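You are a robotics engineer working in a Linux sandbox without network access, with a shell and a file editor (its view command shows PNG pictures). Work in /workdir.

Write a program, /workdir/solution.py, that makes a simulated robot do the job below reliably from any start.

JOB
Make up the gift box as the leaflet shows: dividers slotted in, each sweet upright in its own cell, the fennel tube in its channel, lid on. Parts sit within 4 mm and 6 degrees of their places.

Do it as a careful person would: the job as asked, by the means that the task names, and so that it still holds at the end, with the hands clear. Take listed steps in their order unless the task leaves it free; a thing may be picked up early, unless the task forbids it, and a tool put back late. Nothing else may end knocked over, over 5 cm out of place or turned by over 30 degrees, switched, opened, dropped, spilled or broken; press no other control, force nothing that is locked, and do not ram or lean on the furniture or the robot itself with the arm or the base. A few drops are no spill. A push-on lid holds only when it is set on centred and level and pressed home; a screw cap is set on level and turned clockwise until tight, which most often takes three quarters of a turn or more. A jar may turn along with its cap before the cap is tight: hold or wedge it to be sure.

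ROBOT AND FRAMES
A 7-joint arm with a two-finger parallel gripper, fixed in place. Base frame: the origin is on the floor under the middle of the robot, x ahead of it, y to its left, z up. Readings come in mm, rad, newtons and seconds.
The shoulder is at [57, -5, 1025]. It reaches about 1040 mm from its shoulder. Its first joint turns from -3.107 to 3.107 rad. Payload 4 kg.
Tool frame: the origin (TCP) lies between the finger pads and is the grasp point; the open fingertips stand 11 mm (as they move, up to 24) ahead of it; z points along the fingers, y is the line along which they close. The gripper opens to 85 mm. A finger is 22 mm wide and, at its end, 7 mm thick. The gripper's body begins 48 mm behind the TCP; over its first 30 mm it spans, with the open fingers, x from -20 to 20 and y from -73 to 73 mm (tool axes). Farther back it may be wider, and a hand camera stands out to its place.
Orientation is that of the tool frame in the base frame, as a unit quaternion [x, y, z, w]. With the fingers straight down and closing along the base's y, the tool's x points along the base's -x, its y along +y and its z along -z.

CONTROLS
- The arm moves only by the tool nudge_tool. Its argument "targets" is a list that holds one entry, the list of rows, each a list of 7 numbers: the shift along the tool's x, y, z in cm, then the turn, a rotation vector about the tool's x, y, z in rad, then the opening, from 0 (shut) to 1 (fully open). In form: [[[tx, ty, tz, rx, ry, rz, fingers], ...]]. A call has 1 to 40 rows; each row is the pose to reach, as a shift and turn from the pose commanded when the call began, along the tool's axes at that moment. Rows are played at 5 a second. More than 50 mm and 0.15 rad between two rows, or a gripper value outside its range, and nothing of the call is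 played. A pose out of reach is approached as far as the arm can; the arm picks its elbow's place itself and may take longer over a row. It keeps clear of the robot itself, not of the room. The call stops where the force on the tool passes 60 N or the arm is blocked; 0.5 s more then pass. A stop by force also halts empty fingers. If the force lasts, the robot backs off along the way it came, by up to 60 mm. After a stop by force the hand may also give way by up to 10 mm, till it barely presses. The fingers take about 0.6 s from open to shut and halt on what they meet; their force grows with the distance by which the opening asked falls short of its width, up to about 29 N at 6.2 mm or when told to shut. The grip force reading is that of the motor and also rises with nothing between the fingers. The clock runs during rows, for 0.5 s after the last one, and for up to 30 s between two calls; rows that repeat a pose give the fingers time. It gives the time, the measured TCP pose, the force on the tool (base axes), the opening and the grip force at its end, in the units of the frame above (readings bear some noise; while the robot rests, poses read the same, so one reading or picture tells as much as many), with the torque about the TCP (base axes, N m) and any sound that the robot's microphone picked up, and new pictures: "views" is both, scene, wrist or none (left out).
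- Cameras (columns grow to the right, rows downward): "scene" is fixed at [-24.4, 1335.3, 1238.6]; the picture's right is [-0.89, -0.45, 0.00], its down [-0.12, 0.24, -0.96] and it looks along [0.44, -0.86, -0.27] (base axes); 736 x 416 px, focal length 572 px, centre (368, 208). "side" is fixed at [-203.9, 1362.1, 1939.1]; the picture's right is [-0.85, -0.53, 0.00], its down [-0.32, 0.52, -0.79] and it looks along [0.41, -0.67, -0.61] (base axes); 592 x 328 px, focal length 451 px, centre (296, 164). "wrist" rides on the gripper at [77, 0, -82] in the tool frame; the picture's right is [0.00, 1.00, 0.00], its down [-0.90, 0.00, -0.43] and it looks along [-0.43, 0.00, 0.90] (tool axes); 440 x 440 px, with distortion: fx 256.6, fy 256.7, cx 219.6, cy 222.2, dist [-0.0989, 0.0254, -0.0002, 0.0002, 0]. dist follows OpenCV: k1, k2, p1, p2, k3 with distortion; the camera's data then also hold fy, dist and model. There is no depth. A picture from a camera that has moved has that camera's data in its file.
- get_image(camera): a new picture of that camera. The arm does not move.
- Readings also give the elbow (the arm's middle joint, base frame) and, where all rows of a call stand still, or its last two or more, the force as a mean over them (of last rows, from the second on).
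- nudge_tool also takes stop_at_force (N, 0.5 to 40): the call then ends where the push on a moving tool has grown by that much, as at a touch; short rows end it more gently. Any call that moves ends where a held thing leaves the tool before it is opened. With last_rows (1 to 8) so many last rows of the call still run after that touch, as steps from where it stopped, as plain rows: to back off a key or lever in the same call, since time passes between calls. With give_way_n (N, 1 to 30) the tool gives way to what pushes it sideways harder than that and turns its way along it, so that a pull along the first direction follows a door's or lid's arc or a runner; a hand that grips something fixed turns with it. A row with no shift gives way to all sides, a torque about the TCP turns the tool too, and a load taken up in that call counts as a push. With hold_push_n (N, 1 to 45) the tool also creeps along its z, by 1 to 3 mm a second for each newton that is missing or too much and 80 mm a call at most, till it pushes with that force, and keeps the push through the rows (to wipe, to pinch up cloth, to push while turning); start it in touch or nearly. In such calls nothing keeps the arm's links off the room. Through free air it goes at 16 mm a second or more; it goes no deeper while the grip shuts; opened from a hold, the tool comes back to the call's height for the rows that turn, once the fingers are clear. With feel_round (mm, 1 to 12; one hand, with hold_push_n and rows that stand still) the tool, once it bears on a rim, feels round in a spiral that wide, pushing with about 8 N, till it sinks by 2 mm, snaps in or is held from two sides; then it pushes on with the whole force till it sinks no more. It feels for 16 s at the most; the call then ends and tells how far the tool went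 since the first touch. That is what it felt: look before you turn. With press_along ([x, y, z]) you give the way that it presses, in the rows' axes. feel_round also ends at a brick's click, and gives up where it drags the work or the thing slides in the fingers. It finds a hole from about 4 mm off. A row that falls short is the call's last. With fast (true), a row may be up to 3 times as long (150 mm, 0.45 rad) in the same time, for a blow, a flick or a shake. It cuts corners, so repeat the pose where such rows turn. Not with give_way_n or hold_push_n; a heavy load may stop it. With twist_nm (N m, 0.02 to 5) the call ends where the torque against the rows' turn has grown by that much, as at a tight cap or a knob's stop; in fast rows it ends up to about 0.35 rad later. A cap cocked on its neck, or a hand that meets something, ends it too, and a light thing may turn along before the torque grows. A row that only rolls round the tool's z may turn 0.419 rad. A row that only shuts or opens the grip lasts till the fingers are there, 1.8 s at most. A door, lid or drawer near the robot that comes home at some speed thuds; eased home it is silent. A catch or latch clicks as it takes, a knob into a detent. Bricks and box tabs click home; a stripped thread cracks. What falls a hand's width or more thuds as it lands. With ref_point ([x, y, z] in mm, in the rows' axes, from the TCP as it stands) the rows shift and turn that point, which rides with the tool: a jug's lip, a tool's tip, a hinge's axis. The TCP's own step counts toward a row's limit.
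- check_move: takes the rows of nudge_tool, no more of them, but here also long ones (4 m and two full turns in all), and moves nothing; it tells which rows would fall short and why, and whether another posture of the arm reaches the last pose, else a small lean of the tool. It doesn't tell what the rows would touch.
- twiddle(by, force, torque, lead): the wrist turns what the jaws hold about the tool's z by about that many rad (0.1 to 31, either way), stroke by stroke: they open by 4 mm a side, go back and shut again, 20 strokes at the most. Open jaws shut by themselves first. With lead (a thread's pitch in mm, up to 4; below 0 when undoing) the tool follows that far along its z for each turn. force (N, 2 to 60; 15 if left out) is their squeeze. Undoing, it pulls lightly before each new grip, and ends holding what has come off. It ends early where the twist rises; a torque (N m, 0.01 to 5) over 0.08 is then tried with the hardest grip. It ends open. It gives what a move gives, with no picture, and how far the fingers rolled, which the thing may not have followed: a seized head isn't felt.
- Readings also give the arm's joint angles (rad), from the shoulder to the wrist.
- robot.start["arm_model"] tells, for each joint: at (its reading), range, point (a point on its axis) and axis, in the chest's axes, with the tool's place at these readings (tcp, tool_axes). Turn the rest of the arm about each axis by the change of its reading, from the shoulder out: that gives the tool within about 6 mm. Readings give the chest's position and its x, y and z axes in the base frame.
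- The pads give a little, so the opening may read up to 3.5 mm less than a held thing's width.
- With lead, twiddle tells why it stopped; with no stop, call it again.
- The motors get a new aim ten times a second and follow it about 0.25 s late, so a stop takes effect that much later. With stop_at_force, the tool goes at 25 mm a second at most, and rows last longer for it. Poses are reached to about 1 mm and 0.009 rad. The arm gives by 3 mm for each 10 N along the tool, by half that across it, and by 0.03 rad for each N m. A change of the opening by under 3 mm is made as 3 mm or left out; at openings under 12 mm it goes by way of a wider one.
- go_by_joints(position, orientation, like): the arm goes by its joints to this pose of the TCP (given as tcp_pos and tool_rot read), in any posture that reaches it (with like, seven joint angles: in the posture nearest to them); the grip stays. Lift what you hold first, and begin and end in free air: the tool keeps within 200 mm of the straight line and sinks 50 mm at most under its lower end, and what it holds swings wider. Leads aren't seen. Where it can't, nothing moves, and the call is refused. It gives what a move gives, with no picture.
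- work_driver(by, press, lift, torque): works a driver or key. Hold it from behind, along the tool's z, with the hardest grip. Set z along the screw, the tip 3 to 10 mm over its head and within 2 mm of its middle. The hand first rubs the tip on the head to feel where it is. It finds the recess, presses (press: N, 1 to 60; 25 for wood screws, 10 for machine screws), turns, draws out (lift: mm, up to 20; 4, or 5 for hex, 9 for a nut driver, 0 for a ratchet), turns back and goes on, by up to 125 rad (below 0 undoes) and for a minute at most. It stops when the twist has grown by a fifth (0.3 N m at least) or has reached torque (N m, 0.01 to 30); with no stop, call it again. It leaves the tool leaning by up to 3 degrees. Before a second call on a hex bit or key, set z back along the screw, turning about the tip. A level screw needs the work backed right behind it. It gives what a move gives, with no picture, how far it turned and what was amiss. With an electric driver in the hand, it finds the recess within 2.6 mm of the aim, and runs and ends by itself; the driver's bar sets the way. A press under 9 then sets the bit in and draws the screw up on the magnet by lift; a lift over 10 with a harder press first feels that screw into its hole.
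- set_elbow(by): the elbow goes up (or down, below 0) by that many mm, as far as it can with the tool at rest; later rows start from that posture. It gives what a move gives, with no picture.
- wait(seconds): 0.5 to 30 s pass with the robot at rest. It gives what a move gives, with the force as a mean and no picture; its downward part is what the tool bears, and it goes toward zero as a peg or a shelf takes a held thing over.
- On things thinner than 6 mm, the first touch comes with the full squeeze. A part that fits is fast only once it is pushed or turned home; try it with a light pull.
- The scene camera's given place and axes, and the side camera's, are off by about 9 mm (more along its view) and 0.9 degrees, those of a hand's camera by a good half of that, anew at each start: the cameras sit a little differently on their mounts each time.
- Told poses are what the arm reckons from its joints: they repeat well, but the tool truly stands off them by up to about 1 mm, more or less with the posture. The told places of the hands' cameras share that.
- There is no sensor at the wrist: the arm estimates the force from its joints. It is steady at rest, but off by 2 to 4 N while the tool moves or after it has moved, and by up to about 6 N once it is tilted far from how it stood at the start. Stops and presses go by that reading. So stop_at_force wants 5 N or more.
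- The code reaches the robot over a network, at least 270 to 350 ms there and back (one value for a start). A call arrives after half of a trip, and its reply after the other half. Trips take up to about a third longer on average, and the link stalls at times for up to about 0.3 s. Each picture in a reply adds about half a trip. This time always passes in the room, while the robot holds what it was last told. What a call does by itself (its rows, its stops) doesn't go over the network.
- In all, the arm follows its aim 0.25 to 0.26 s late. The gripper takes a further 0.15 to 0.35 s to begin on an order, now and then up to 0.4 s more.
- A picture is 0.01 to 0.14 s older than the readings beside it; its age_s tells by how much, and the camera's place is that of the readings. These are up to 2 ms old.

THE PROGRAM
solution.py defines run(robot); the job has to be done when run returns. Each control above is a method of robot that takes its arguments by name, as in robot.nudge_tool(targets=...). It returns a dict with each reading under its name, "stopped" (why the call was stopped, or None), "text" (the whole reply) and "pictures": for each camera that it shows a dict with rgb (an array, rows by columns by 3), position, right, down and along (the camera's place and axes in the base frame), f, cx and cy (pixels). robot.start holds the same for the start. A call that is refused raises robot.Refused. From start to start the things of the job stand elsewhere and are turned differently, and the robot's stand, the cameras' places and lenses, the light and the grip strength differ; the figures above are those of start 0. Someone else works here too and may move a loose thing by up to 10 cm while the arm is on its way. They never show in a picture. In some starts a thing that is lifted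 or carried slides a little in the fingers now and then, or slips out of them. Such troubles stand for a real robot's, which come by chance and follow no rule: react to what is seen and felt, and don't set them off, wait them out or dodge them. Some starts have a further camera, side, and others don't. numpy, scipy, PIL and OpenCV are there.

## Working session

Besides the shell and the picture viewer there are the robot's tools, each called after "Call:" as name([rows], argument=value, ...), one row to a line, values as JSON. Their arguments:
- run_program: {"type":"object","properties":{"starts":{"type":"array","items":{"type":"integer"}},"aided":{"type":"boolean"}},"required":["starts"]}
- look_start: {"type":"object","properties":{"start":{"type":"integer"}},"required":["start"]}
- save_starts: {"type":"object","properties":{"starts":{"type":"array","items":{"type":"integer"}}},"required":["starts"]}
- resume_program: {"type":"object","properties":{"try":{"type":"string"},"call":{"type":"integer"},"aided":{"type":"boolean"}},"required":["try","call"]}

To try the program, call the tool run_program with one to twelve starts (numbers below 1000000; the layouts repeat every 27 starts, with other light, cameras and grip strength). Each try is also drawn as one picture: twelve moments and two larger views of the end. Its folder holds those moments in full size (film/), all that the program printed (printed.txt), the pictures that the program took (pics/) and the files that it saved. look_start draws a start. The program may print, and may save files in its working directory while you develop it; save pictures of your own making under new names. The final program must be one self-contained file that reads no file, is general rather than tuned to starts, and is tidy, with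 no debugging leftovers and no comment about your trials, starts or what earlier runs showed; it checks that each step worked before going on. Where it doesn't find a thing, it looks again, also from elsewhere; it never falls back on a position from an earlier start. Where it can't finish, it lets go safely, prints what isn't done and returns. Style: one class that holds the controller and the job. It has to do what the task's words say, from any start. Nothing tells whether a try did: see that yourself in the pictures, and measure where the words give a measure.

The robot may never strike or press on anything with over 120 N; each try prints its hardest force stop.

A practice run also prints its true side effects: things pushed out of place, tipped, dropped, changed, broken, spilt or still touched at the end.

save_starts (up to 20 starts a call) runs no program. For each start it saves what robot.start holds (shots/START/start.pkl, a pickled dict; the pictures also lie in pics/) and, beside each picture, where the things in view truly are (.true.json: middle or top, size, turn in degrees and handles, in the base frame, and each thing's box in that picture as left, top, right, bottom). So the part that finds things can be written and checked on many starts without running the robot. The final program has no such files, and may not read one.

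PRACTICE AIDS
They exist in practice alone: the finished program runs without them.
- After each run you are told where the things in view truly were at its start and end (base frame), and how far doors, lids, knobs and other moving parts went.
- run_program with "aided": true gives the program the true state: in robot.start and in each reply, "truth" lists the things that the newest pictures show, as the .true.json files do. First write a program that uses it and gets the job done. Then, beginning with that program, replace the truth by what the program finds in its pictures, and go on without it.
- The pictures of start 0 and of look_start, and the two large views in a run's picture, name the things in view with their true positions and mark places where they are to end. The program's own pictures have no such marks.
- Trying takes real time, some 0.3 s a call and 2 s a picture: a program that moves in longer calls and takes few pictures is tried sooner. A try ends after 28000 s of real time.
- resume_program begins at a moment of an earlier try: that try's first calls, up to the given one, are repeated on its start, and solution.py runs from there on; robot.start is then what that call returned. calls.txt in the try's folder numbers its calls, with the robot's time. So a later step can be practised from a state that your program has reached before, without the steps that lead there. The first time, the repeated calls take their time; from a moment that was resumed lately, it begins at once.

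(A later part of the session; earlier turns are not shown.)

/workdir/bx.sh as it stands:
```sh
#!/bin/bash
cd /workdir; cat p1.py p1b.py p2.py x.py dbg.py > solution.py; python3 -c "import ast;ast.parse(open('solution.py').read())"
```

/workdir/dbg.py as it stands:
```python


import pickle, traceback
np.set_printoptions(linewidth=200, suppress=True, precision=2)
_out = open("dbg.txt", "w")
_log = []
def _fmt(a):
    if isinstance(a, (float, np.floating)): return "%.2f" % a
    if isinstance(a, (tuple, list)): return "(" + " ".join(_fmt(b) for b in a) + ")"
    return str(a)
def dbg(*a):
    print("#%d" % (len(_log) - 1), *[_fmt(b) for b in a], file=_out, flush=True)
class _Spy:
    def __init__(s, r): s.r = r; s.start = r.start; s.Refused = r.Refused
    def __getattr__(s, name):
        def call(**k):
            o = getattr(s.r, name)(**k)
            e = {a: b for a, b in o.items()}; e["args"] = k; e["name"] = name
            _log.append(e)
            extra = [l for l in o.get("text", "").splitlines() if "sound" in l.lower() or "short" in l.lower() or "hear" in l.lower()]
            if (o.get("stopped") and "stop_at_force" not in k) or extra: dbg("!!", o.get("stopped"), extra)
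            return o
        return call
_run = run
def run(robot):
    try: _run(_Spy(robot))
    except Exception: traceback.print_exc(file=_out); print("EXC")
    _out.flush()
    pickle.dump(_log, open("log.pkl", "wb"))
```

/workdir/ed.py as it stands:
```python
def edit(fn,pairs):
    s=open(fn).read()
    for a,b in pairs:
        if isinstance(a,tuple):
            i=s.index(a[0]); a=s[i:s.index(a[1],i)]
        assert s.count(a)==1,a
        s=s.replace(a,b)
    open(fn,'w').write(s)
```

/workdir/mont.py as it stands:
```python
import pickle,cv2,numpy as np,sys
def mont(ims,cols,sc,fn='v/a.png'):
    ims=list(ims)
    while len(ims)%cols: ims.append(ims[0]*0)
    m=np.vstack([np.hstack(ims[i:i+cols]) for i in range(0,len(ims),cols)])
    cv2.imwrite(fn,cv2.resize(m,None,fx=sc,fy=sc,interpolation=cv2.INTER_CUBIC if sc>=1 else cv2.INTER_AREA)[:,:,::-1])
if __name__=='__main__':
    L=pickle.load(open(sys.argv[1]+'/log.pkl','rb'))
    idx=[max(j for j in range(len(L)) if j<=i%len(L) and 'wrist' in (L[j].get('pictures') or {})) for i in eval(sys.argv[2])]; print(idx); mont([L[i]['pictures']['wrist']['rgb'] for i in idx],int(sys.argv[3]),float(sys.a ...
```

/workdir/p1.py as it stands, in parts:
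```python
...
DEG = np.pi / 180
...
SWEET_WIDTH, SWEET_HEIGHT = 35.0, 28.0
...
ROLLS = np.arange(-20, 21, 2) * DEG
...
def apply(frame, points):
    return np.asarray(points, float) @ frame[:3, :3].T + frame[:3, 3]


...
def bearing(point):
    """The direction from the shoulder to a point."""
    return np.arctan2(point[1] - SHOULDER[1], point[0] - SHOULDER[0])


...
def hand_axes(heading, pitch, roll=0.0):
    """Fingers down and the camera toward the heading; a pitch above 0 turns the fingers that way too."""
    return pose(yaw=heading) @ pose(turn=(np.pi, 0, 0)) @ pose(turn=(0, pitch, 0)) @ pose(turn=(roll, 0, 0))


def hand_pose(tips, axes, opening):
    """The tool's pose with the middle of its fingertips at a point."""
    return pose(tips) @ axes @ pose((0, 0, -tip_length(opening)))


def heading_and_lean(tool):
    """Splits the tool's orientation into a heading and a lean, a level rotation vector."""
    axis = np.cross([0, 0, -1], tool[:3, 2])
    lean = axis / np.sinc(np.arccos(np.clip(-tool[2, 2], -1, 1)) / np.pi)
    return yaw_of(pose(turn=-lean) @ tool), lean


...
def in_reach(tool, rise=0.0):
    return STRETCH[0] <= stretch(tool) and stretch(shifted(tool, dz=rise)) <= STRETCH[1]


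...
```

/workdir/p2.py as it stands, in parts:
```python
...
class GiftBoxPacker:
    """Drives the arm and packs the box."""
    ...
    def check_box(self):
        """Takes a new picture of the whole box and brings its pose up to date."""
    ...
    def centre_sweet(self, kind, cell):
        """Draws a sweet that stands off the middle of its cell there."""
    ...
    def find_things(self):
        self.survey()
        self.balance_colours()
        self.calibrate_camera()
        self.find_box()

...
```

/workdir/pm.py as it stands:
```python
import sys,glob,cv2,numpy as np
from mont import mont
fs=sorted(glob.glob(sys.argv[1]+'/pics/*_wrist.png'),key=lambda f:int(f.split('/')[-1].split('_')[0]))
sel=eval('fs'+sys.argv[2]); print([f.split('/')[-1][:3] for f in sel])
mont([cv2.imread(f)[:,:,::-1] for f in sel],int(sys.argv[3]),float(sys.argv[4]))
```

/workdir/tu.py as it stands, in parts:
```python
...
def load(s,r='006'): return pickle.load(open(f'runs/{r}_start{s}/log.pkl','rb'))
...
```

View /workdir/runs/060_start3019/film.png

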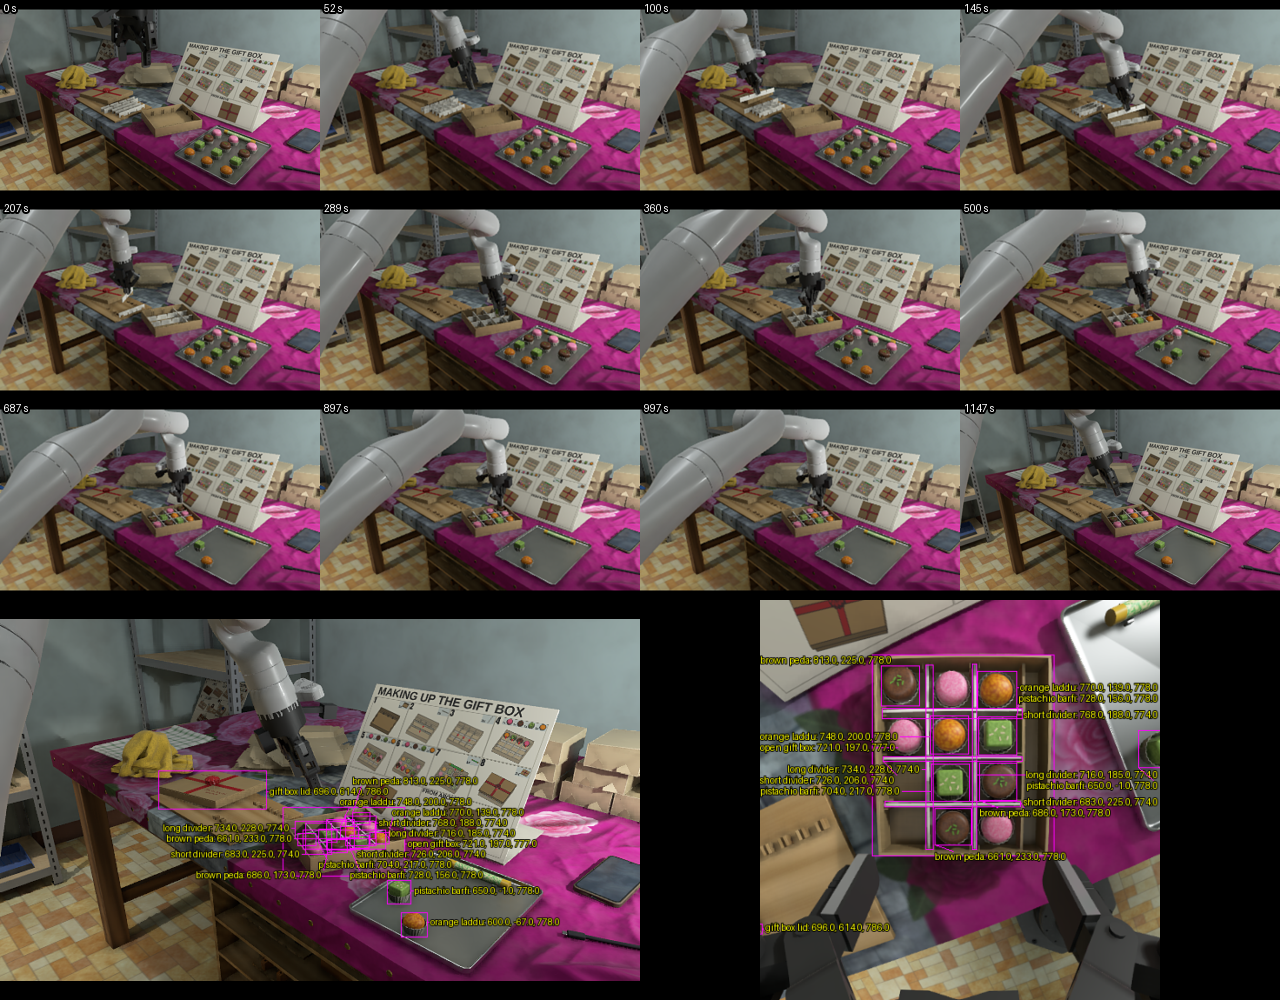

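```bash
cd /workdir && sed -n 700,960p p2.py
```

```text
        return cheapest(choices)

    def plan_sweet_grasp(self, sweet, kind, cell, others):
        """The grasp that keeps the fingers off the box and the other sweets, and suits the cell."""
        choices = []
        for pitch in np.array([12, 18, 24, 30]) * DEG:
            held = inverse(hand_pose((0, 0, SWEET_GRIPPED_AT), hand_axes(0, pitch), SWEET_WIDTH))
            cost = self.set_down_pose(cell, held)[0]
            for turn in np.arange(0, 360, 90 if kind == "barfi" else 15) * DEG:
                turned = sweet @ pose(yaw=turn)
                tool = turned @ inverse(held)
                tips = apply(tool, finger_outline(44)[:200])
                gap = min((np.linalg.norm((tips - other)[:, :2], axis=1).min() - SWEET_WIDTH / 2
                           for other in others), default=99)
                unfit = 100 * awkward(tool, 45) + 50 * self.box_bars(tool)
                choices.append((cost + 2 * twist(tool) + 3 * max(0, 8 - gap) + unfit, tool, turned))
        return cheapest(choices)[1:]

    def box_bars(self, grasp):
        """Whether the box is in the way of the hand at a loose sweet."""
        return apart(grasp, self.box) < 220 and headroom(grasp, 44, self.box_blocks, floor=BENCH - 5) > 1

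    def take_sweet(self, kind, cell):
        """Lifts a loose sweet. The load's frame is the middle of its underside."""
        def search(view, centre, radius):
            return best_of([(0.0, pose(centre)), *self.loose_sweets(view, kind, centre, radius)])

        wide, sweet = self.find(kind, search, SWEET_SCORE)
        view = self.look_over(sweet[:3, 3], 185, pitch=15 * DEG)
        sweet = refine_sweet(view, kind, np.r_[sweet[:2, 3], ground_at(view, sweet[:3, 3])])
        if sweet is None:
            dbg("  GONE")  # DBG
            return False
        self.left_standing = []
        for picture, radius in ((view, 80), (wide, 240)):
            for each in SWEET_SEEN_AT:
                known = [sweet] + [other for _, other in self.left_standing]
                self.left_standing += [(each, new) for _, new in self.loose_sweets(picture, each, sweet[:3, 3], radius)
                                       if min(apart(new, other) for other in known) > 20]
        others = [other[:3, 3] for _, other in self.left_standing]
        grasp, sweet = self.plan_sweet_grasp(sweet, kind, cell, others)
        dbg("sweet", kind, sweet[:3, 3], len(others), np.array(heading_and_lean(grasp)[0]) / DEG, np.linalg.norm(heading_and_lean(grasp)[1]) / DEG, refine_sweet.body, search(view, sweet[:3, 3], 10)[0])  # DBG
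        if self.box_bars(grasp):
            at = apply(inverse(self.box), sweet[:3, 3])[:2]
            away = self.box[:3, :2] @ (at - np.clip(at, -BOX_HALF, BOX_HALF))
            self.draw_sweet(sweet, pose(22 * away / np.linalg.norm(away)))
            return False
        view = self.move(shifted(grasp, dz=24), opening=44.0, look=True)
        seen = refine_sweet(unmasked(view), kind, sweet[:3, 3], shaded=True)
        dbg("  there", None if seen is None else (apply(inverse(sweet), seen[:3, 3])[:2], refine_sweet.body))  # DBG
        if seen is None or apart(seen, sweet) > 4 or self.lower(grasp) > 2:
            return False
        if not self.grip_softly(self.sweet_grips[kind], SWEET_WIDTH - 5):
            return False
        self.sweet_grips[kind] = self.opening + (self.reply["finger_force"] - 4.2) / 12
        sweet = pose(apply(self.tool @ inverse(grasp), sweet[:3, 3]), yaw_of(sweet))
        return self.lift(kind, sweet, corners((-19, 19), (-19, 19), (0, SWEET_HEIGHT)), CARRY_HEIGHT - sweet[2, 3])

    def carry_sweet(self, kind, cell):
        def release(held):
            return self.set_down_pose(cell, held)[1]

        view = self.take_sweet(kind, cell) and self.hover(release, CARRY_HEIGHT, self.move)
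        if not view:
            return
        expected = view.tool @ self.load.held
        seen = refine_sweet(unmasked(view), kind, expected[:3, 3], shaded=True)
        dbg("  held", None if seen is None else (apply(inverse(expected), seen[:3, 3])[:2], refine_sweet.body), self.width, self.reply["finger_force"])  # DBG
        if seen is not None:
            # Small offsets are partly the picture's own error; across the fingers there can't be a large one.
            along, across, _ = apply(inverse(expected), seen[:3, 3])
            along = along if abs(along) > 3.5 else 0.4 * along
            self.load.held = self.load.held @ pose((along, np.clip(0.8 * across, -1, 1), 0))
            self.move(shifted(self.aim, *(release(self.load.held) - self.aim)[:2, 3], dz=-8))
        if self.load and self.lower(release(self.load.held)) < 2:
            self.let_go(SWEET_WIDTH + 4)
            self.served.add(cell)
        self.put_back()

    def draw_sweet(self, sweet, change):
        """Moves a standing sweet by a change of pose, with a fingertip on its top."""
        top = apply(sweet, (0, 0, SWEET_HEIGHT))
        touches = (hand_pose(top, hand_axes(bearing(top) + np.pi / 2, 0, roll), 0) for roll in ROLLS)
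        self.slide(min(touches, key=lambda tool: 100 * (not in_reach(tool, 25)) + tool[2, 2]), 0.0, change)

    def centre_sweet(self, kind, cell):
        """Draws a sweet that stands off the middle of its cell there."""
        for _ in range(3):
            sweet = self.sweet_in_cell(kind, cell)
            if sweet is None or self.sweet_is_in(kind, cell, 2.4, 4 * DEG):
                return
            place = self.box @ pose((*cell, FLOOR))
            self.draw_sweet(place @ sweet, place @ pose(-0.2 * sweet[:3, 3]) @ inverse(place @ sweet))
            self.check_box()

    def cell_is_filled(self, kind, cell):
        """Whether the sweet stands in its cell. Where one that should be there doesn't show, looks again."""
        if cell in self.served and self.sweet_in_cell(kind, cell) is None:
            self.check_box()
            if self.sweet_in_cell(kind, cell) is None:
                self.box_view = self.look_over(apply(self.box, (*cell, GRID_TOP)), 170)
        return self.sweet_in_cell(kind, cell) is not None

    def place_sweet(self, kind, cell):
        if not self.cell_is_filled(kind, cell):
            self.lifted = None
            self.carry_sweet(kind, cell)
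            self.check_box()
            if self.lifted and not self.cell_is_filled(kind, cell):
                self.rescue_sweet(kind, self.lifted)
        self.centre_sweet(kind, cell)

    # ------------------------------------------------------------ a sweet that has fallen

    def boxed_sweets(self):
        """Kind and pose of each sweet that stands in its cell."""
        cells = [(kind, self.box @ pose((*cell, FLOOR)), self.sweet_in_cell(kind, cell)) for kind, cell in CELLS]
        return [(kind, place @ sweet) for kind, place, sweet in cells if sweet is not None]

    def see_fallen_sweet(self, kind, near, standing):
        """The pose of the middle of a sweet that lies anyhow round a point, or None."""
        def fit(point, radius):
            views = self.look_round(point)
            for view in views:
                for other, sweet in standing:
                    if other == kind:
                        hide(view, apply(sweet, 1.15 * sweet_shape(kind).points + [0, 0, SWEET_HEIGHT / 2]))
            return fit_sweet(views, kind, point, radius)

        best = (0.2, None)
        for shift in SEARCH_SHIFTS:
            score, sweet = fit(near + shift, 75)
            dbg("  fallen?", score, sweet[:3, 3], tilt_of(sweet) / DEG)  # DBG
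            if score > 0.12:
                score, sweet = fit(sweet[:3, 3], 20)
                dbg("  fallen", score, sweet[:3, 3], tilt_of(sweet) / DEG)  # DBG
                best = best_of([best, (score, sweet)])
            if best[0] > 0.35:
                break
        return best[1]

    def plan_fallen_grasp(self, sweet, shape, others, failed):
        """The grasp and opening that reach deepest past what stands round, and let the hand turn the sweet upright."""
        middle, ways = sweet[:3, 3], [(7, 0, 0)]
        if over_box(self.box, *middle[:2]) and middle[2] < BENCH + GRID_TOP + 4:
            # In a cell, a finger may edge in between the sweet and the box's wall.
            cell = min((apply(self.box, (*cell, 0)) for _, cell in CELLS), key=lambda at: np.hypot(*(at - middle)[:2]))
            middle = np.r_[cell[:2], middle[2]]
            ways += [(0.5, 3.5 * side, roll * side * DEG) for side in (-1, 1) for roll in (-7, 0, 7)]
        others = [other for other in others if apart(other, sweet) < 130]
        choices = []
        for heading, pitch in product(yaw_of(self.box) + np.arange(0, 360, 10) * DEG, FALLEN_PITCHES):
            for play, aside, roll in ways:
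                axes = hand_axes(heading, pitch, roll)
                width = round(np.ptp(apply(sweet, shape.points) @ axes[:3, 1]) + 1)
                tool = hand_pose(middle + apply(axes, (0, aside, 4)), axes, width)
                over = room_to_grip(tool, width + play, width - 6, self.box_blocks, others)
                skew = np.arcsin(min(1.0, abs(axes[:3, 1] @ sweet[:3, 2])))
                left = min(tilt_of(hand_axes(0, end) @ inverse(axes) @ sweet) for end in RIGHTING_PITCHES)
                cost = 2 * over + 10 * np.sin(2 * skew) + 6 * max(left, 0.2) + 0.5 * twist(tool) + abs(aside)
                cost += 12 * sum(abs(axes[:3, 1] @ grasp[:3, 1]) > 0.85 for grasp in failed)
                unfit = not in_reach(tool, 50) or self.near_leaflet(tool, pitch)
                choices.append((cost + 1000 * unfit, shifted(tool, dz=over), width + play, width))
        dbg("  plan", cheapest(choices)[0], cheapest(choices)[2:])  # DBG
        return cheapest(choices)[1:]

    def near_leaflet(self, tool, pitch):
        """Whether the hand would come too close to the leaflet, which leans behind the box."""
        return apart(tool, self.box) < 170 and pitch < (10 * DEG if twist(tool) < 80 * DEG else 0)

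    def plan_righting(self, spot, others):
        """The pose that sets the load down on a spot as upright as the hand can."""
        choices = []
        for heading in bearing(spot) + np.arange(-90, 91, 15) * DEG:
            for pitch in RIGHTING_PITCHES:
                sweet = hand_axes(heading, pitch) @ self.load.held
                lowest = apply(sweet, self.load.outline)[:, 2].min()
                tool = pose(spot - [*sweet[:2, 3], lowest - 1]) @ hand_axes(heading, pitch)
                over = headroom(tool, self.width + 8, self.box_blocks, others)
                cost = 2 * over + 15 * tilt_of(sweet) + twist(tool) + 1000 * awkward(tool, 50)
                choices.append((cost, shifted(tool, dz=over)))
        dbg("  righting", cheapest(choices)[0])  # DBG
        return cheapest(choices)[1]

    def rescue_sweet(self, kind, lost):
        """Stands a sweet that has fallen back on the spot that it came from."""
        spot, near, shape, failed = lost.origin[:3, 3], lost.last_at, sweet_shape(kind), []
        for _ in range(2 * TRIES):
            self.check_box()
            standing = self.boxed_sweets() + self.left_standing
            dbg("RESCUE", kind, [other for other, _ in standing].count(kind), len(standing), near)  # DBG
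            if [other for other, _ in standing].count(kind) >= len(ROWS):
                return
            sweet = self.see_fallen_sweet(kind, near, standing)
            if sweet is None:
                return
            near, others = sweet[:3, 3], [other for _, other in standing]
            if tilt_of(sweet) < 50 * DEG:
                if near[2] < TRAY + 21 and not over_box(self.box, *near[:2]):
                    self.last_seen[kind] = near
                    return
                sweet = pose(near)
            grasp, opening, width = self.plan_fallen_grasp(sweet, shape, others, failed)
            self.travel(shifted(grasp, dz=35), opening=opening)
            gripped = self.lower(grasp) < 4 and self.grip_softly(width - 1, 24)
            if gripped and self.lift(kind, sweet, shape.points, CARRY_HEIGHT + 22 - near[2]):
                load, goal = self.load, self.plan_righting(spot, others)
                self.move(shifted(goal, dz=CARRY_HEIGHT + 4 - spot[2]), step=25.0)
                if self.load:
                    self.lower(goal)
                    self.let_go(load.width + 8)
                near, failed = load.last_at, []
            else:
                failed.append(grasp)

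    # ------------------------------------------------------------ the tube

    def tube_place(self):
        return self.box @ pose((0, CHANNEL_Y, FLOOR + TUBE_WIDTH / 2))

    def tube_offset(self):
        """How far along the channel the tube lies from its place, or None if it isn't in the channel."""
        place = self.tube_place()
        view = self.look_over(place[:3, 3], 200, outward(yaw_of(place), place[:3, 3]), back=20)
        for along in (0, -20, 20):
            tube = refine_tube(view, place @ pose((along, 0, 0)))
            offset = None if tube is None else apply(inverse(place), tube[:3, 3])
            dbg("  tube?", offset, getattr(refine_tube, "length", 0))  # DBG
            if offset is not None and abs(offset[0]) < 34 and abs(offset[1]) < 4:
                return offset[0]
        return None

    def tube_is_in(self):
        offset = self.tube_offset()
        return offset is not None and abs(offset) < 3.7

    def tube_hand(self, tube, pitches, rise):
        """The most upright pose in reach for the hand on the tube, and its pitch."""
        choices = []
        for pitch, roll in product(pitches, ROLLS):
            axes = hand_axes(outward(yaw_of(tube), tube[:3, 3]), pitch, roll)
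            tool = hand_pose(tube[:3, 3] + 4 * axes[:3, 2], axes, TUBE_WIDTH)
            choices.append((pitch + abs(roll) + 100 * (not in_reach(tool, rise)), tool, pitch))
        return cheapest(choices)[1:]

    def find_tube(self):
        def search(view, centre, radius):
            heights = (TRAY + TUBE_WIDTH / 2, BENCH + BOX_HEIGHT)
            return best_of(search_tube(view, centre, radius, z) for z in heights)

        return self.find("fennel tube", search, 0.55)[1]

    def carry_tube(self):
        tube = pose((*self.find_tube()[:2, 3], TRAY + TUBE_WIDTH / 2))
        view = self.look_over(tube[:3, 3], 175, pitch=15 * DEG, back=15)
        tube = refine_tube(view, search_tube(view, tube[:3, 3], 20)[1])
        if tube is None:
            return
        self.homes.setdefault("fennel tube", tube)
        grasp, pitch = self.tube_hand(tube, np.arange(0, 25, 4) * DEG, 40)
        dbg("tube", tube[:3, 3], yaw_of(tube) / DEG, heading_and_lean(grasp)[1] / DEG)  # DBG
```

```bash
cd /workdir && python3 pm.py runs/060_start3019 "[-18:-6]" 4 0.8; awk '$2>640 && $2<760' runs/060_start3019/calls.txt | cut -c1-100 | tr '\n' ';'
```

```text
['301', '302', '308', '323', '336', '352', '366', '382', '397', '410', '424', '438']
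257 640.4 s nudge_tool;258 644.6 s nudge_tool;259 647.3 s nudge_tool;260 650.1 s nudge_tool;261 651.6 s nudge_tool;262 652.8 s nudge_tool;263 654.8 s nudge_tool;264 656.5 s nudge_tool;265 658.8 s nudge_tool;266 664.1 s nudge_tool;267 666.3 s nudge_tool;268 668.2 s nudge_tool;269 670.0 s nudge_tool;270 671.8 s nudge_tool;271 673.6 s nudge_tool;272 675.5 s nudge_tool;273 677.3 s nudge_tool;274 679.1 s nudge_tool;275 681.0 s nudge_tool;276 682.8 s nudge_tool;277 685.0 s nudge_tool;278 686.7 s nudge_tool;279 691.7 s nudge_tool;280 696.9 s nudge_tool;281 699.2 s nudge_tool;282 701.0 s nudge_tool;283 702.9 s nudge_tool;284 704.7 s nudge_tool;285 706.5 s nudge_tool;286 708.3 s nudge_tool;287 710.1 s nudge_tool;288 712.0 s nudge_tool;289 713.8 s nudge_tool;290 716.1 s nudge_tool;291 717.7 s nudge_tool;292 722.7 s nudge_tool;293 727.8 s nudge_tool;294 730.3 s nudge_tool;295 732.1 s nudge_tool;296 733.9 s nudge_tool;297 735.8 s nudge_tool;298 737.6 s nudge_tool;299 739.4 s nudge_tool;300 741.2 s nudge_tool;301 743.1 s nudge_tool;302 744.9 s nudge_tool;303 746.8 s nudge_tool;304 748.6 s nudge_tool;305 751.2 s nudge_tool;306 752.8 s nudge_tool;307 757.9 s nudge_tool;
```

View /workdir/v/a.png

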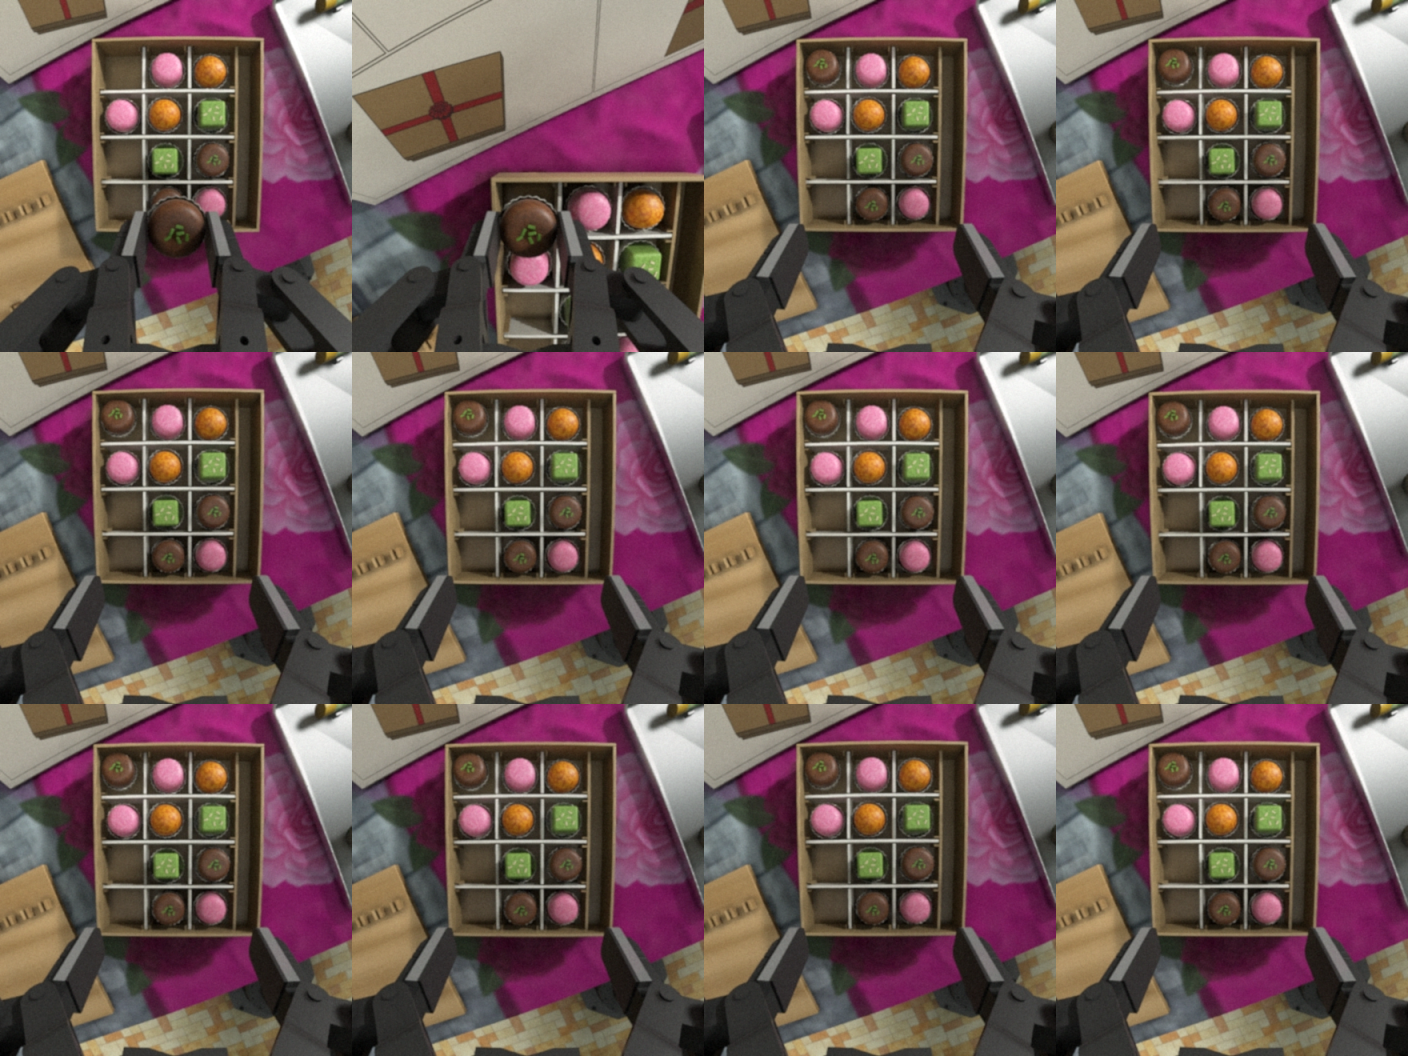

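```bash
cd /workdir && cat > x.py <<'E'

def run(robot):
    p = GiftBoxPacker(robot)
    p.find_things()
    p.check_box()
    draw = p.slide
    def slide(touch, opening, change):
        dbg("touch", touch[:3, 3], np.array(heading_and_lean(touch)[0]) / DEG, heading_and_lean(touch)[1] / DEG, in_reach(touch, 25), in_reach(touch, 0))
        draw(touch, opening, change)
    p.slide = slide
    p.centre_sweet("peda", (-69, -57))
E
./bx.sh; grep -n "def in_reach" -B1 -A14 p1.py; grep -n "def hand_pose" -A10 p1.py;  grep -n "def hand_axes" -A10 p1.py; grep -n "def tip_length" -A6 p1.py; grep -n "def twist" -A6 p1.py
```

```text
181-
182:def in_reach(tool, rise=0.0):
183-    return STRETCH[0] <= stretch(tool) and stretch(shifted(tool, dz=rise)) <= STRETCH[1]
184-
185-
186-def twist(tool):
187-    """How far the camera is turned from facing away from the robot."""
188-    return abs(wrap(heading_and_lean(tool)[0] - bearing(tool[:3, 3])))
189-
190-
191-def eye_pose(point, height, heading, pitch, back=0.0):
192-    """A tool pose in reach with the camera that high over a point, and that far back from it."""
193-    eye = np.add(point, [0, 0, height]) - back * pose(yaw=heading)[:3, 0]
194-    for _ in range(60):
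195-        tool = pose(eye) @ hand_axes(heading, pitch) @ pose(-CAMERA_IN_TOOL)
196-        if in_reach(tool):
165:def hand_pose(tips, axes, opening):
166-    """The tool's pose with the middle of its fingertips at a point."""
167-    return pose(tips) @ axes @ pose((0, 0, -tip_length(opening)))
168-
169-
170-def heading_and_lean(tool):
171-    """Splits the tool's orientation into a heading and a lean, a level rotation vector."""
172-    axis = np.cross([0, 0, -1], tool[:3, 2])
173-    lean = axis / np.sinc(np.arccos(np.clip(-tool[2, 2], -1, 1)) / np.pi)
174-    return yaw_of(pose(turn=-lean) @ tool), lean
175-
160:def hand_axes(heading, pitch, roll=0.0):
161-    """Fingers down and the camera toward the heading; a pitch above 0 turns the fingers that way too."""
162-    return pose(yaw=heading) @ pose(turn=(np.pi, 0, 0)) @ pose(turn=(0, pitch, 0)) @ pose(turn=(roll, 0, 0))
163-
164-
165-def hand_pose(tips, axes, opening):
166-    """The tool's pose with the middle of its fingertips at a point."""
167-    return pose(tips) @ axes @ pose((0, 0, -tip_length(opening)))
168-
169-
170-def heading_and_lean(tool):
145:def tip_length(opening):
146-    """How far the fingertips stand ahead of the TCP; they swing on 57.5 mm links."""
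147-    return np.sqrt(57.5 ** 2 - (opening / 2 - 5.5) ** 2) - 33.0
148-
149-
150-def bearing(point):
151-    """The direction from the shoulder to a point."""
186:def twist(tool):
187-    """How far the camera is turned from facing away from the robot."""
188-    return abs(wrap(heading_and_lean(tool)[0] - bearing(tool[:3, 3])))
189-
190-
191-def eye_pose(point, height, heading, pitch, back=0.0):
192-    """A tool pose in reach with the camera that high over a point, and that far back from it."""
```

Call:
resume_program(try="060_start3019", call=265, aided=true)

```text
start 3019: the program ran to its end; ended at 841 s after 57 calls; force stops 0; side effects: none; picture: runs/061_start3019/film.png
truly, at the start (base frame, mm): open gift box middle [721.0, 197.0, 777.0], turned 157.0 degrees; long divider middle [663.0, 464.0, 778.0], turned 0.0 degrees; long divider middle [663.0, 439.0, 778.0], turned 0.0 degrees; short divider middle [662.0, 414.0, 778.0], turned 0.0 degrees; short divider middle [662.0, 389.0, 778.0], turned 0.0 degrees; short divider middle [662.0, 364.0, 778.0], turned 0.0 degrees; gift box lid middle [696.0, 613.0, 786.0], turned -79.0 degrees; orange laddu middle [598.0, -3.0, 778.0], turned -88.0 degrees; orange laddu middle [600.0, -67.0, 778.0], turned -88.0 degrees; orange laddu middle [602.0, -130.0, 778.0], turned -88.0 degrees; pistachio barfi middle [650.0, -1.0, 778.0], turned -88.0 degrees; pistachio barfi middle [652.0, -65.0, 778.0], turned -88.0 degrees; pistachio barfi middle [654.0, -129.0, 778.0], turned -88.0 degrees; brown peda middle [702.0, 1.0, 778.0], turned -88.0 degrees; brown peda middle [704.0, -63.0, 778.0], turned -88.0 degrees; brown peda middle [706.0, -127.0, 778.0], turned -88.0 degrees
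truly, at the end (base frame, mm): open gift box middle [721.0, 197.0, 777.0], turned 157.0 degrees; long divider middle [717.0, 186.0, 774.0], turned -23.0 degrees; long divider middle [735.0, 228.0, 774.0], turned -23.0 degrees; short divider middle [768.0, 189.0, 774.0], turned 67.0 degrees; short divider middle [726.0, 207.0, 774.0], turned 67.0 degrees; short divider middle [684.0, 225.0, 774.0], turned 67.0 degrees; gift box lid middle [696.0, 614.0, 786.0], turned -79.0 degrees; orange laddu middle [771.0, 140.0, 778.0], turned -113.0 degrees; orange laddu middle [600.0, -67.0, 778.0], turned -88.0 degrees; orange laddu middle [748.0, 200.0, 778.0], turned -100.0 degrees; pistachio barfi middle [650.0, -1.0, 778.0], turned -88.0 degrees; pistachio barfi middle [704.0, 218.0, 778.0], turned -112.0 degrees; pistachio barfi middle [729.0, 156.0, 778.0], turned -112.0 degrees; brown peda middle [662.0, 233.0, 778.0], turned -108.0 degrees; brown peda middle [686.0, 173.0, 778.0], turned -103.0 degrees; brown peda middle [813.0, 225.0, 778.0], turned -107.0 degrees
```

```bash
cd /workdir && cat runs/061_start3019/dbg.txt; python3 - <<'E'
import pickle,numpy as np
np.set_printoptions(suppress=True,precision=1,linewidth=200)
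L=pickle.load(open('runs/061_start3019/log.pkl','rb'))
for i,e in enumerate(L[14:30],14):
    print(i,np.array(e['tcp_pos']),np.array(e['ft_force']),np.round(e['joint angles'],2))
for e in L[::-1]:
    if e.get('truth'):
        print([(t['name'],t['centre']) for t in e['truth'] if 'peda' in t['name']]);break
E
sed -n 176,181p p1.py
```

```text
#3 find box 0.82 [717.4 194.9] 156.00
#3 gains [1.03 1.   0.93]
#4 find box 0.81 [717.4 194.9] 159.00
#10 calib (6 0.00 [ 0.9  -3.96  0.31] [-0.07 -0.52  0.12] 0.22)
#11 find box 0.82 [719.9 197.4] 156.00
#12 box [721.53 196.89 760.  ] 157.16 0.61 115
#13   box ([721.45 196.78 759.99] 157.10 115)
#13   sweet? peda (-69 -57) ([-3.8  -3.34] 0.00 0.92)
#13 touch [806.37 222.36 815.52] 106.59 [  4.   -13.42   0.  ] True True
#15   lower 0.08 (-0.20 -2.00 1.70) 
#26   slide (1.20 1.20 1.00 1.00 1.00 -0.30 -0.20 1.20 2.60 3.80)
#28   box ([721.46 196.9  760.08] 157.09 116)
#28   sweet? peda (-69 -57) ([-4.75 -4.18] 0.00 0.92)
#28 touch [807.58 222.88 815.52] 106.60 [  4.   -13.42   0.  ] True True
#30   lower -0.02 (-2.80 -0.60 0.60) 
#40   slide (0.60 0.80 0.00 0.00 0.00 -0.30 -0.30 0.80 2.00)
#42   box ([721.41 196.73 759.96] 157.06 117)
#42   sweet? peda (-69 -57) ([-5.48 -4.49] 0.00 0.93)
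#42 touch [808.35 222.65 815.52] 106.57 [  3.99 -13.42   0.  ] True True
#44   lower 0.08 (-3.20 -0.80 0.10) 
#54   slide (-0.10 -0.10 -0.70 -0.70 -0.80 -0.80 -0.90 0.50 1.30)
#56   box ([721.46 196.95 759.98] 157.09 113)
14 [806.4 221.7 839.8] [-2.  -2.1  2.1] [ 0.3  1.2 -0.1  0.5  0.1  1.2  1.5]
15 [806.7 222.  819.6] [-0.2 -2.   1.7] [ 0.3  1.2 -0.1  0.5  0.1  1.2  1.6]
16 [806.7 221.9 818.8] [ 0.  -2.1  1.2] [ 0.3  1.2 -0.1  0.5  0.1  1.2  1.6]
17 [806.7 221.9 818.8] [ 0.  -2.1  1.2] [ 0.3  1.2 -0.1  0.5  0.1  1.2  1.6]
18 [806.6 222.2 817.7] [-0.1 -1.3  1. ] [ 0.3  1.2 -0.1  0.5  0.1  1.2  1.6]
19 [806.6 222.2 817.7] [-0.1 -1.3  1. ] [ 0.3  1.2 -0.1  0.5  0.1  1.2  1.6]
20 [806.6 222.  816.8] [-0.1 -1.4  1. ] [ 0.3  1.2 -0.1  0.5  0.1  1.2  1.6]
21 [806.7 221.8 815.8] [-0.1 -1.7 -0.3] [ 0.3  1.2 -0.1  0.5  0.1  1.2  1.6]
22 [806.7 221.9 815.8] [-0.1 -1.6 -0.2] [ 0.3  1.2 -0.1  0.5  0.1  1.2  1.6]
23 [806.8 221.9 815.4] [ 0.3 -1.4  1.2] [ 0.3  1.2 -0.1  0.5  0.1  1.1  1.6]
24 [806.8 221.9 815.4] [-0.1 -1.4  2.6] [ 0.3  1.2 -0.1  0.5  0.1  1.1  1.6]
25 [806.8 221.9 815.4] [-0.5 -1.6  3.8] [ 0.3  1.2 -0.1  0.5  0.1  1.1  1.6]
26 [802.6 220.8 816.2] [0.8 0.8 1.9] [ 0.3  1.2 -0.1  0.6  0.1  1.1  1.5]
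27 [801.2 220.4 838.9] [-1.7 -0.3 -1.6] [ 0.3  1.2 -0.1  0.6  0.1  1.2  1.6]
28 [657.9 224.  892.2] [-2.4 -0.3  1.2] [ 0.8  0.8  0.6  1.3 -0.2  0.9 -0.7]
29 [808.  222.6 840.4] [-2.1 -1.1 -0.5] [ 0.3  1.2 -0.1  0.5  0.1  1.2  1.6]
[('brown peda', [662.0, 233.0, 778.0]), ('brown peda', [686.0, 173.0, 778.0]), ('brown peda', [813.0, 225.0, 778.0])]

def stretch(tool):
    """The distance from the shoulder to the wrist."""
    return np.linalg.norm(apply(tool, (0, 0, -WRIST_TO_TCP)) - SHOULDER)
```

```bash
cd /workdir && grep -n "def sweet_shape" -B2 -A32 p1b.py; grep -h "slide\|sweet?" runs/05[0-7]*/dbg.txt runs/04[5-6]*/dbg.txt | grep -B1 -A1 slide | grep -v "^--" | cut -c1-110 | head -120
```

```text
18-
19-
20:def sweet_shape(kind):
21-    """A sweet in its paper cup, about its middle."""
22-    body = {"laddu": ((14.5, 0), (13, 6.3), (8.3, 11.8), (0, 14)),
23-            "barfi": ((13.5, 0), (13.5, 12.5), (12, 14), (0, 14)),
24-            "peda": ((14.8, 0), (14.5, 9.5), (10, 13.7), (6, 14)),
25-            "pink": ((14.8, 0), (14.5, 9.5), (10, 13.7), (0, 14))}[kind]
26-    cup = ((0, -14, "white"), (13.7, -14, "white"), (17.5, -0.5, None))
27-    return turned_shape((*cup, *((r, z, kind) for r, z in body)))
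28-
29-
30-def divider_shape(length):
31-    """A divider about its middle, with x along it and z toward its top.
32-
33-    Its steep faces may be in deep shade. A fringe of points just outside it counts the other way round.
34-    """
35-    along = np.r_[-length / 2 - 2, np.linspace(1 - length / 2, length / 2 - 1, 24), length / 2 + 2]
36-    faces = corners(along, (-1.5, 1.5), (-11.5, *np.linspace(-9, 9, 7), 11.5))
37-    edges = corners(along, (-3, -0.7, 0.7, 3), (-10, 10))
38-    points = np.vstack([faces, edges])
39-    areas = np.vstack([np.sign(faces) * [0, DIVIDER_HEIGHT / 7, 0], np.sign(edges) * [0, 0, CARD / 2]]) * length / 24
40-    inside = np.all(np.abs(points) <= np.array([length, CARD, DIVIDER_HEIGHT]) / 2, axis=1)
41-    return SimpleNamespace(points=points, areas=areas, materials=["divider"] * len(points),
42-                           weights=np.where(inside, 1.0, -0.5), shade=0.75)
43-
44-
45-def strokes(length):
46-    """Kernels with one straight line each."""
47-    x, y = grid(length / 2, length / 2, 1.0)
48-    return [((np.abs(np.cos(a) * y - np.sin(a) * x) < 0.6) & (np.hypot(x, y) <= length / 2)).astype(np.uint8)
49-            for a in np.arange(0, 180, 22.5) * DEG]
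50-
51-
52-def evidence(view, material, too_big):
#98   sweet? laddu (-69 35) ([-0.37 -2.89] 0.00 0.85)
#111   slide (2.20 1.90 1.90 2.10 1.80 1.70 2.00 2.00 3.30 4.30)
#113   sweet? laddu (-69 35) ([0.05 2.15] 0.00 0.85)
#174   sweet? laddu (-23 -11) ([ 2.89 -0.36] 0.00 0.89)
#187   slide (1.40 1.40 1.30 1.40 1.20 1.40 1.20 2.00 2.10 3.50)
#189   sweet? laddu (-23 -11) ([0. 0.] 0.00 0.89)
#239   sweet? pink (-23 -57) ([-3.26  0.52] 0.00 1.00)
#251   slide (2.10 1.60 1.60 1.60 1.60 1.50 1.70 1.60 3.90)
#253   sweet? pink (-23 -57) ([0.52 0.21] 0.00 1.00)
#265   sweet? laddu (23 -57) ([-2.99 -0.9 ] 0.00 0.91)
#278   slide (1.30 1.40 1.40 1.50 1.60 1.50 1.50 1.70 2.10 3.70)
#280   sweet? laddu (23 -57) ([ 0.37 -0.16] 0.00 0.90)
#101   sweet? laddu (-69 35) ([-1.76 -2.03] 0.00 0.89)
#114   slide (-0.50 -0.60 -0.70 -0.80 -1.10 -1.00 -1.10 -0.90 -0.50 1.40)
#116   sweet? laddu (-69 35) ([0. 0.] 0.00 0.89)
#152   sweet? pink (69 35) ([-0.19 -2.68] 0.00 1.00)
#164   slide (0.00 0.10 0.10 0.10 0.00 0.30 0.40 0.40 3.00)
#166   sweet? pink (69 35) ([-0.4  2. ] 0.00 1.00)
#182   sweet? pink (-69 -11) ([-2.52 -0.18] 0.00 1.00)
#194   slide (-2.40 -2.50 -2.20 -2.30 -2.50 -2.80 -2.80 -2.20 -0.40)
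#196   sweet? pink (-69 -11) ([0.22 0.52] 0.00 1.00)
#236   sweet? peda (69 -11) ([ 2.18 -2.12] 0.00 0.94)
#248   slide (-0.40 -0.60 -0.40 0.00 0.10 -0.10 0.00 -0.10 1.70)
#250   sweet? peda (69 -11) ([-0.46  1.11] 0.00 0.96)
#264   sweet? peda (-69 -57) ([ 3.08 -2.19] 0.00 0.90)
#277   slide (-1.10 -1.20 -1.10 -0.70 -0.50 -0.60 -0.40 0.80 0.80 2.10)
#279   sweet? peda (-69 -57) ([-0.98  1.32] 0.00 0.88)
#305   sweet? laddu (23 -57) ([-2.58 -1.08] 0.00 0.89)
#317   slide (0.00 -0.10 -0.10 0.00 -0.20 -0.30 0.60 0.50 1.90)
#319   sweet? laddu (23 -57) ([-0.52  0.22] 0.00 0.89)
#111   sweet? peda (23 35) ([1.05 3.13] 0.00 1.00)
#125   slide (-0.20 -0.20 0.50 0.70 0.20 -0.40 -0.20 -1.50 -1.60 0.80 2.00)
#127   sweet? peda (23 35) ([-0.53 -1.56] 0.00 0.98)
#153   sweet? laddu (-69 35) ([-1.83  2.15] 0.00 0.93)
#167   slide (-0.50 0.00 0.10 -0.10 -0.40 -0.30 -1.00 -0.40 -0.60 0.80 2.40)
#169   sweet? laddu (-69 35) ([-0.1 -1.2] 0.00 0.92)
#181   sweet? peda (69 -11) ([-0.14  3.22] 0.00 0.97)
#194   slide (-0.40 -0.20 0.00 -0.10 0.20 0.30 -0.20 0.80 1.10 2.40)
#196   sweet? peda (69 -11) ([ 0.3  -1.23] 0.00 0.97)
#208   sweet? barfi (23 -11) ([ 1.16 -0.49] 7.17 0.99)
#220   slide (-1.50 -1.20 -0.90 -0.90 -0.60 -0.30 -0.50 0.40 2.90)
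#222   sweet? barfi (23 -11) ([ 0.34 -0.83] 7.46 0.99)
#234   slide (-0.30 -0.10 0.10 0.20 -0.10 -0.40 -0.20 1.00 2.40)
#236   sweet? barfi (23 -11) ([-0.43 -0.37] 4.73 0.99)
#249   slide (0.20 0.50 0.80 0.80 0.70 0.70 0.40 1.60 1.80 2.80)
#251   sweet? barfi (23 -11) ([-0.03 -0.4 ] 2.63 0.99)
#325   sweet? peda (-69 -57) ([-4.02 -0.08] 0.00 0.88)
#337   slide (-0.30 0.40 0.50 0.50 0.50 0.30 -0.30 0.50 4.20)
#339   sweet? peda (-69 -57) ([ 0.73 -0.86] 0.00 0.92)
#352   sweet? laddu (-23 -11) ([ 2.36 -0.59] 0.00 0.93)
#366   slide (-0.20 -0.20 0.00 0.00 -0.10 -0.50 -0.50 -0.40 1.10 1.10 3.00)
#368   sweet? laddu (-23 -11) ([ 1.2 -0.1] 0.00 0.94)
#368   sweet? peda (-69 -57) ([ 1.13 -0.89] 0.00 0.90)
#32   slide (0.70 0.40 0.50 0.30 0.20 0.40 1.90 2.00 2.90)
#37   sweet? barfi (-23 35) ([-4.59 -2.91] 7.42 1.00)
#50   slide (1.60 1.30 1.30 1.50 1.30 1.20 1.20 1.60 1.50 3.80)
#52   sweet? barfi (-23 35) ([-0.97  0.81] 1.52 0.99)
#52   sweet? peda (23 35) ([-4.29 -4.32] 0.00 0.97)
#64   slide (0.60 0.50 0.50 0.50 0.30 0.30 0.40 1.10 3.10)
#66   sweet? peda (23 35) ([1.19 0.82] 0.00 0.96)
#66   sweet? laddu (-69 35) ([-4.01 -1.42] 0.00 0.88)
#79   slide (1.60 1.80 1.70 1.60 1.50 1.30 1.30 1.50 3.20 3.50)
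#81   sweet? laddu (-69 35) ([0. 0.] 0.00 0.89)
#81   sweet? pink (69 35) ([-4.66 -4.18] 0.00 0.96)
#93   slide (-0.60 -0.60 -0.60 -0.50 -0.60 -0.60 -0.70 0.20 1.80)
#95   sweet? pink (69 35) ([0.15 0.37] 0.00 0.96)
#95   sweet? laddu (-23 -11) ([-2.36 -3.8 ] 0.00 0.92)
#108   slide (0.40 0.40 0.60 0.70 0.40 0.40 0.30 1.00 0.90 2.50)
#110   sweet? laddu (-23 -11) ([0.67 0.6 ] 0.00 0.92)
#110   sweet? barfi (23 -11) ([-4.29 -4.33] 9.40 1.00)
#123   slide (0.10 0.10 0.00 0.10 0.20 0.20 0.10 1.20 1.40 2.80)
#125   sweet? barfi (23 -11) ([-1.19  1.33] -1.35 1.00)
#125   sweet? peda (69 -11) ([-3.92 -4.47] 0.00 0.94)
#137   slide (-0.30 -0.40 -0.40 -0.30 0.00 0.20 0.00 1.20 2.60)
#139   sweet? peda (69 -11) ([-0.08  0.89] 0.00 0.92)
#139   sweet? pink (-23 -57) ([-3.18 -4.77] 0.00 0.86)
#151   slide (1.10 0.90 0.90 1.00 1.00 0.80 0.90 1.80 3.50)
#153   sweet? pink (-23 -57) ([-2.21 -3.43] 0.00 0.88)
#165   slide (-0.10 0.00 0.10 0.10 0.10 0.00 0.10 1.30 2.70)
#167   sweet? pink (-23 -57) ([-2.   -1.79] 0.00 0.89)
#179   slide (1.30 1.30 1.10 1.50 1.40 1.20 1.30 3.00 3.80)
#181   sweet? pink (-23 -57) ([-0.81 -0.97] 0.00 0.86)
#181   sweet? laddu (23 -57) ([-0.64 -4.91] 0.00 0.94)
#194   slide (-0.50 -0.70 -0.60 -0.70 -0.70 -0.70 -0.70 0.80 1.00 1.80)
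#196   sweet? laddu (23 -57) ([-0.36 -2.01] 0.00 0.94)
#196   sweet? peda (-69 -57) ([-4.14 -6.11] 0.00 0.91)
#207   slide (0.10 0.20 0.00 0.00 0.10 -0.10 -0.10 2.00)
#209   sweet? peda (-69 -57) ([-2.36 -3.8 ] 0.00 0.90)
#220   slide (1.50 1.60 1.40 1.40 1.40 1.50 1.60 3.40)
#222   sweet? peda (-69 -57) ([-2.58 -3.28] 0.00 0.91)
#233   slide (1.10 1.10 1.00 1.00 1.20 1.20 1.30 3.20)
#235   sweet? peda (-69 -57) ([-1.62 -1.94] 0.00 0.92)
#235   sweet? barfi (69 -57) ([-2.88 -4.03] 4.13 0.99)
#246   slide (-0.70 -0.80 -0.60 -0.60 -0.30 -0.50 -0.10 1.40)
#248   sweet? barfi (69 -57) ([-1.62 -1.94] -0.09 0.97)
#260   slide (1.00 1.00 1.10 0.80 0.70 0.80 0.70 1.00 3.00)
#262   sweet? barfi (69 -57) ([-0.37  0.15] 0.32 0.97)
#97   sweet? laddu (-69 35) ([-0.97  3.56] 0.00 0.74)
#109   slide (0.90 1.00 1.10 1.10 1.10 1.10 1.10 1.50 3.00)
#111   sweet? laddu (-69 35) ([ 0.89 -0.12] 0.00 0.74)
#137   sweet? pink (-69 -11) ([ 0.76 -2.45] 0.00 0.97)
#150   slide (2.10 2.60 2.00 1.90 1.60 1.50 1.70 1.90 2.40 4.20)
#152   sweet? pink (-69 -11) ([ 0.54 -1.34] 0.00 0.95)
#166   sweet? laddu (-23 -11) ([2.55 0.2 ] 0.00 0.58)
#178   slide (-0.40 -0.40 -0.60 -0.50 -0.90 -0.60 -0.70 0.50 1.40)
#180   sweet? laddu (-23 -11) ([-0.33  0.22] 0.00 0.60)
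#194   sweet? peda (23 35) ([-3.33 -0.64] 0.00 0.99)
#206   slide (1.30 1.30 1.30 1.10 1.30 1.30 1.40 1.50 3.30)
#208   sweet? peda (23 35) ([0.12 0.89] 0.00 0.99)
#222   sweet? peda (-69 -57) ([ 2.09 -3.34] 0.00 0.94)
#233   slide (1.20 1.20 1.20 1.30 1.40 1.50 1.70 3.70)
#235   sweet? peda (-69 -57) ([ 1.1  -1.23] 0.00 0.94)
#274   sweet? pink (69 35) ([3.24 2.64] 0.00 1.00)
#287   slide (0.90 0.80 1.20 1.20 1.20 1.30 1.00 2.50 2.60 3.50)
#289   sweet? pink (69 35) ([-0.33  0.22] 0.00 1.00)
#301   sweet? laddu (23 -57) ([-3.55  0.47] 0.00 0.70)
#314   slide (0.80 1.10 1.10 1.10 1.40 1.20 1.20 2.10 2.30 3.20)
#316   sweet? laddu (23 -57) ([1.56 0.88] 0.00 0.59)
#328   sweet? peda (69 -11) ([-0.68 -2.44] 0.00 0.94)
#340   slide (1.00 1.40 1.70 1.60 1.90 1.90 1.80 2.60 4.10)
```

```bash
cd /workdir && python3 - <<'E'
from ed import edit
edit("p2.py", [('''        """Moves a standing sweet by a change of pose, with a fingertip on its top."""
        top = apply(sweet, (0, 0, SWEET_HEIGHT))
        touches = (hand_pose(top, hand_axes(bearing(top) + np.pi / 2, 0, roll), 0) for roll in ROLLS)
''','''        """Moves a standing sweet by a change of pose, with the fingertips' lowest edge on the middle of its top."""
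        top, touches = apply(sweet, (0, 0, SWEET_HEIGHT)), []
        for roll in ROLLS:
            axes = hand_axes(bearing(top) + np.pi / 2, 0, roll)
            touches.append(hand_pose(top - np.clip(roll / DEG, -7, 7) * axes[:3, 1], axes, 0))
''')])
E
./bx.sh
```

```text
(no output)
```

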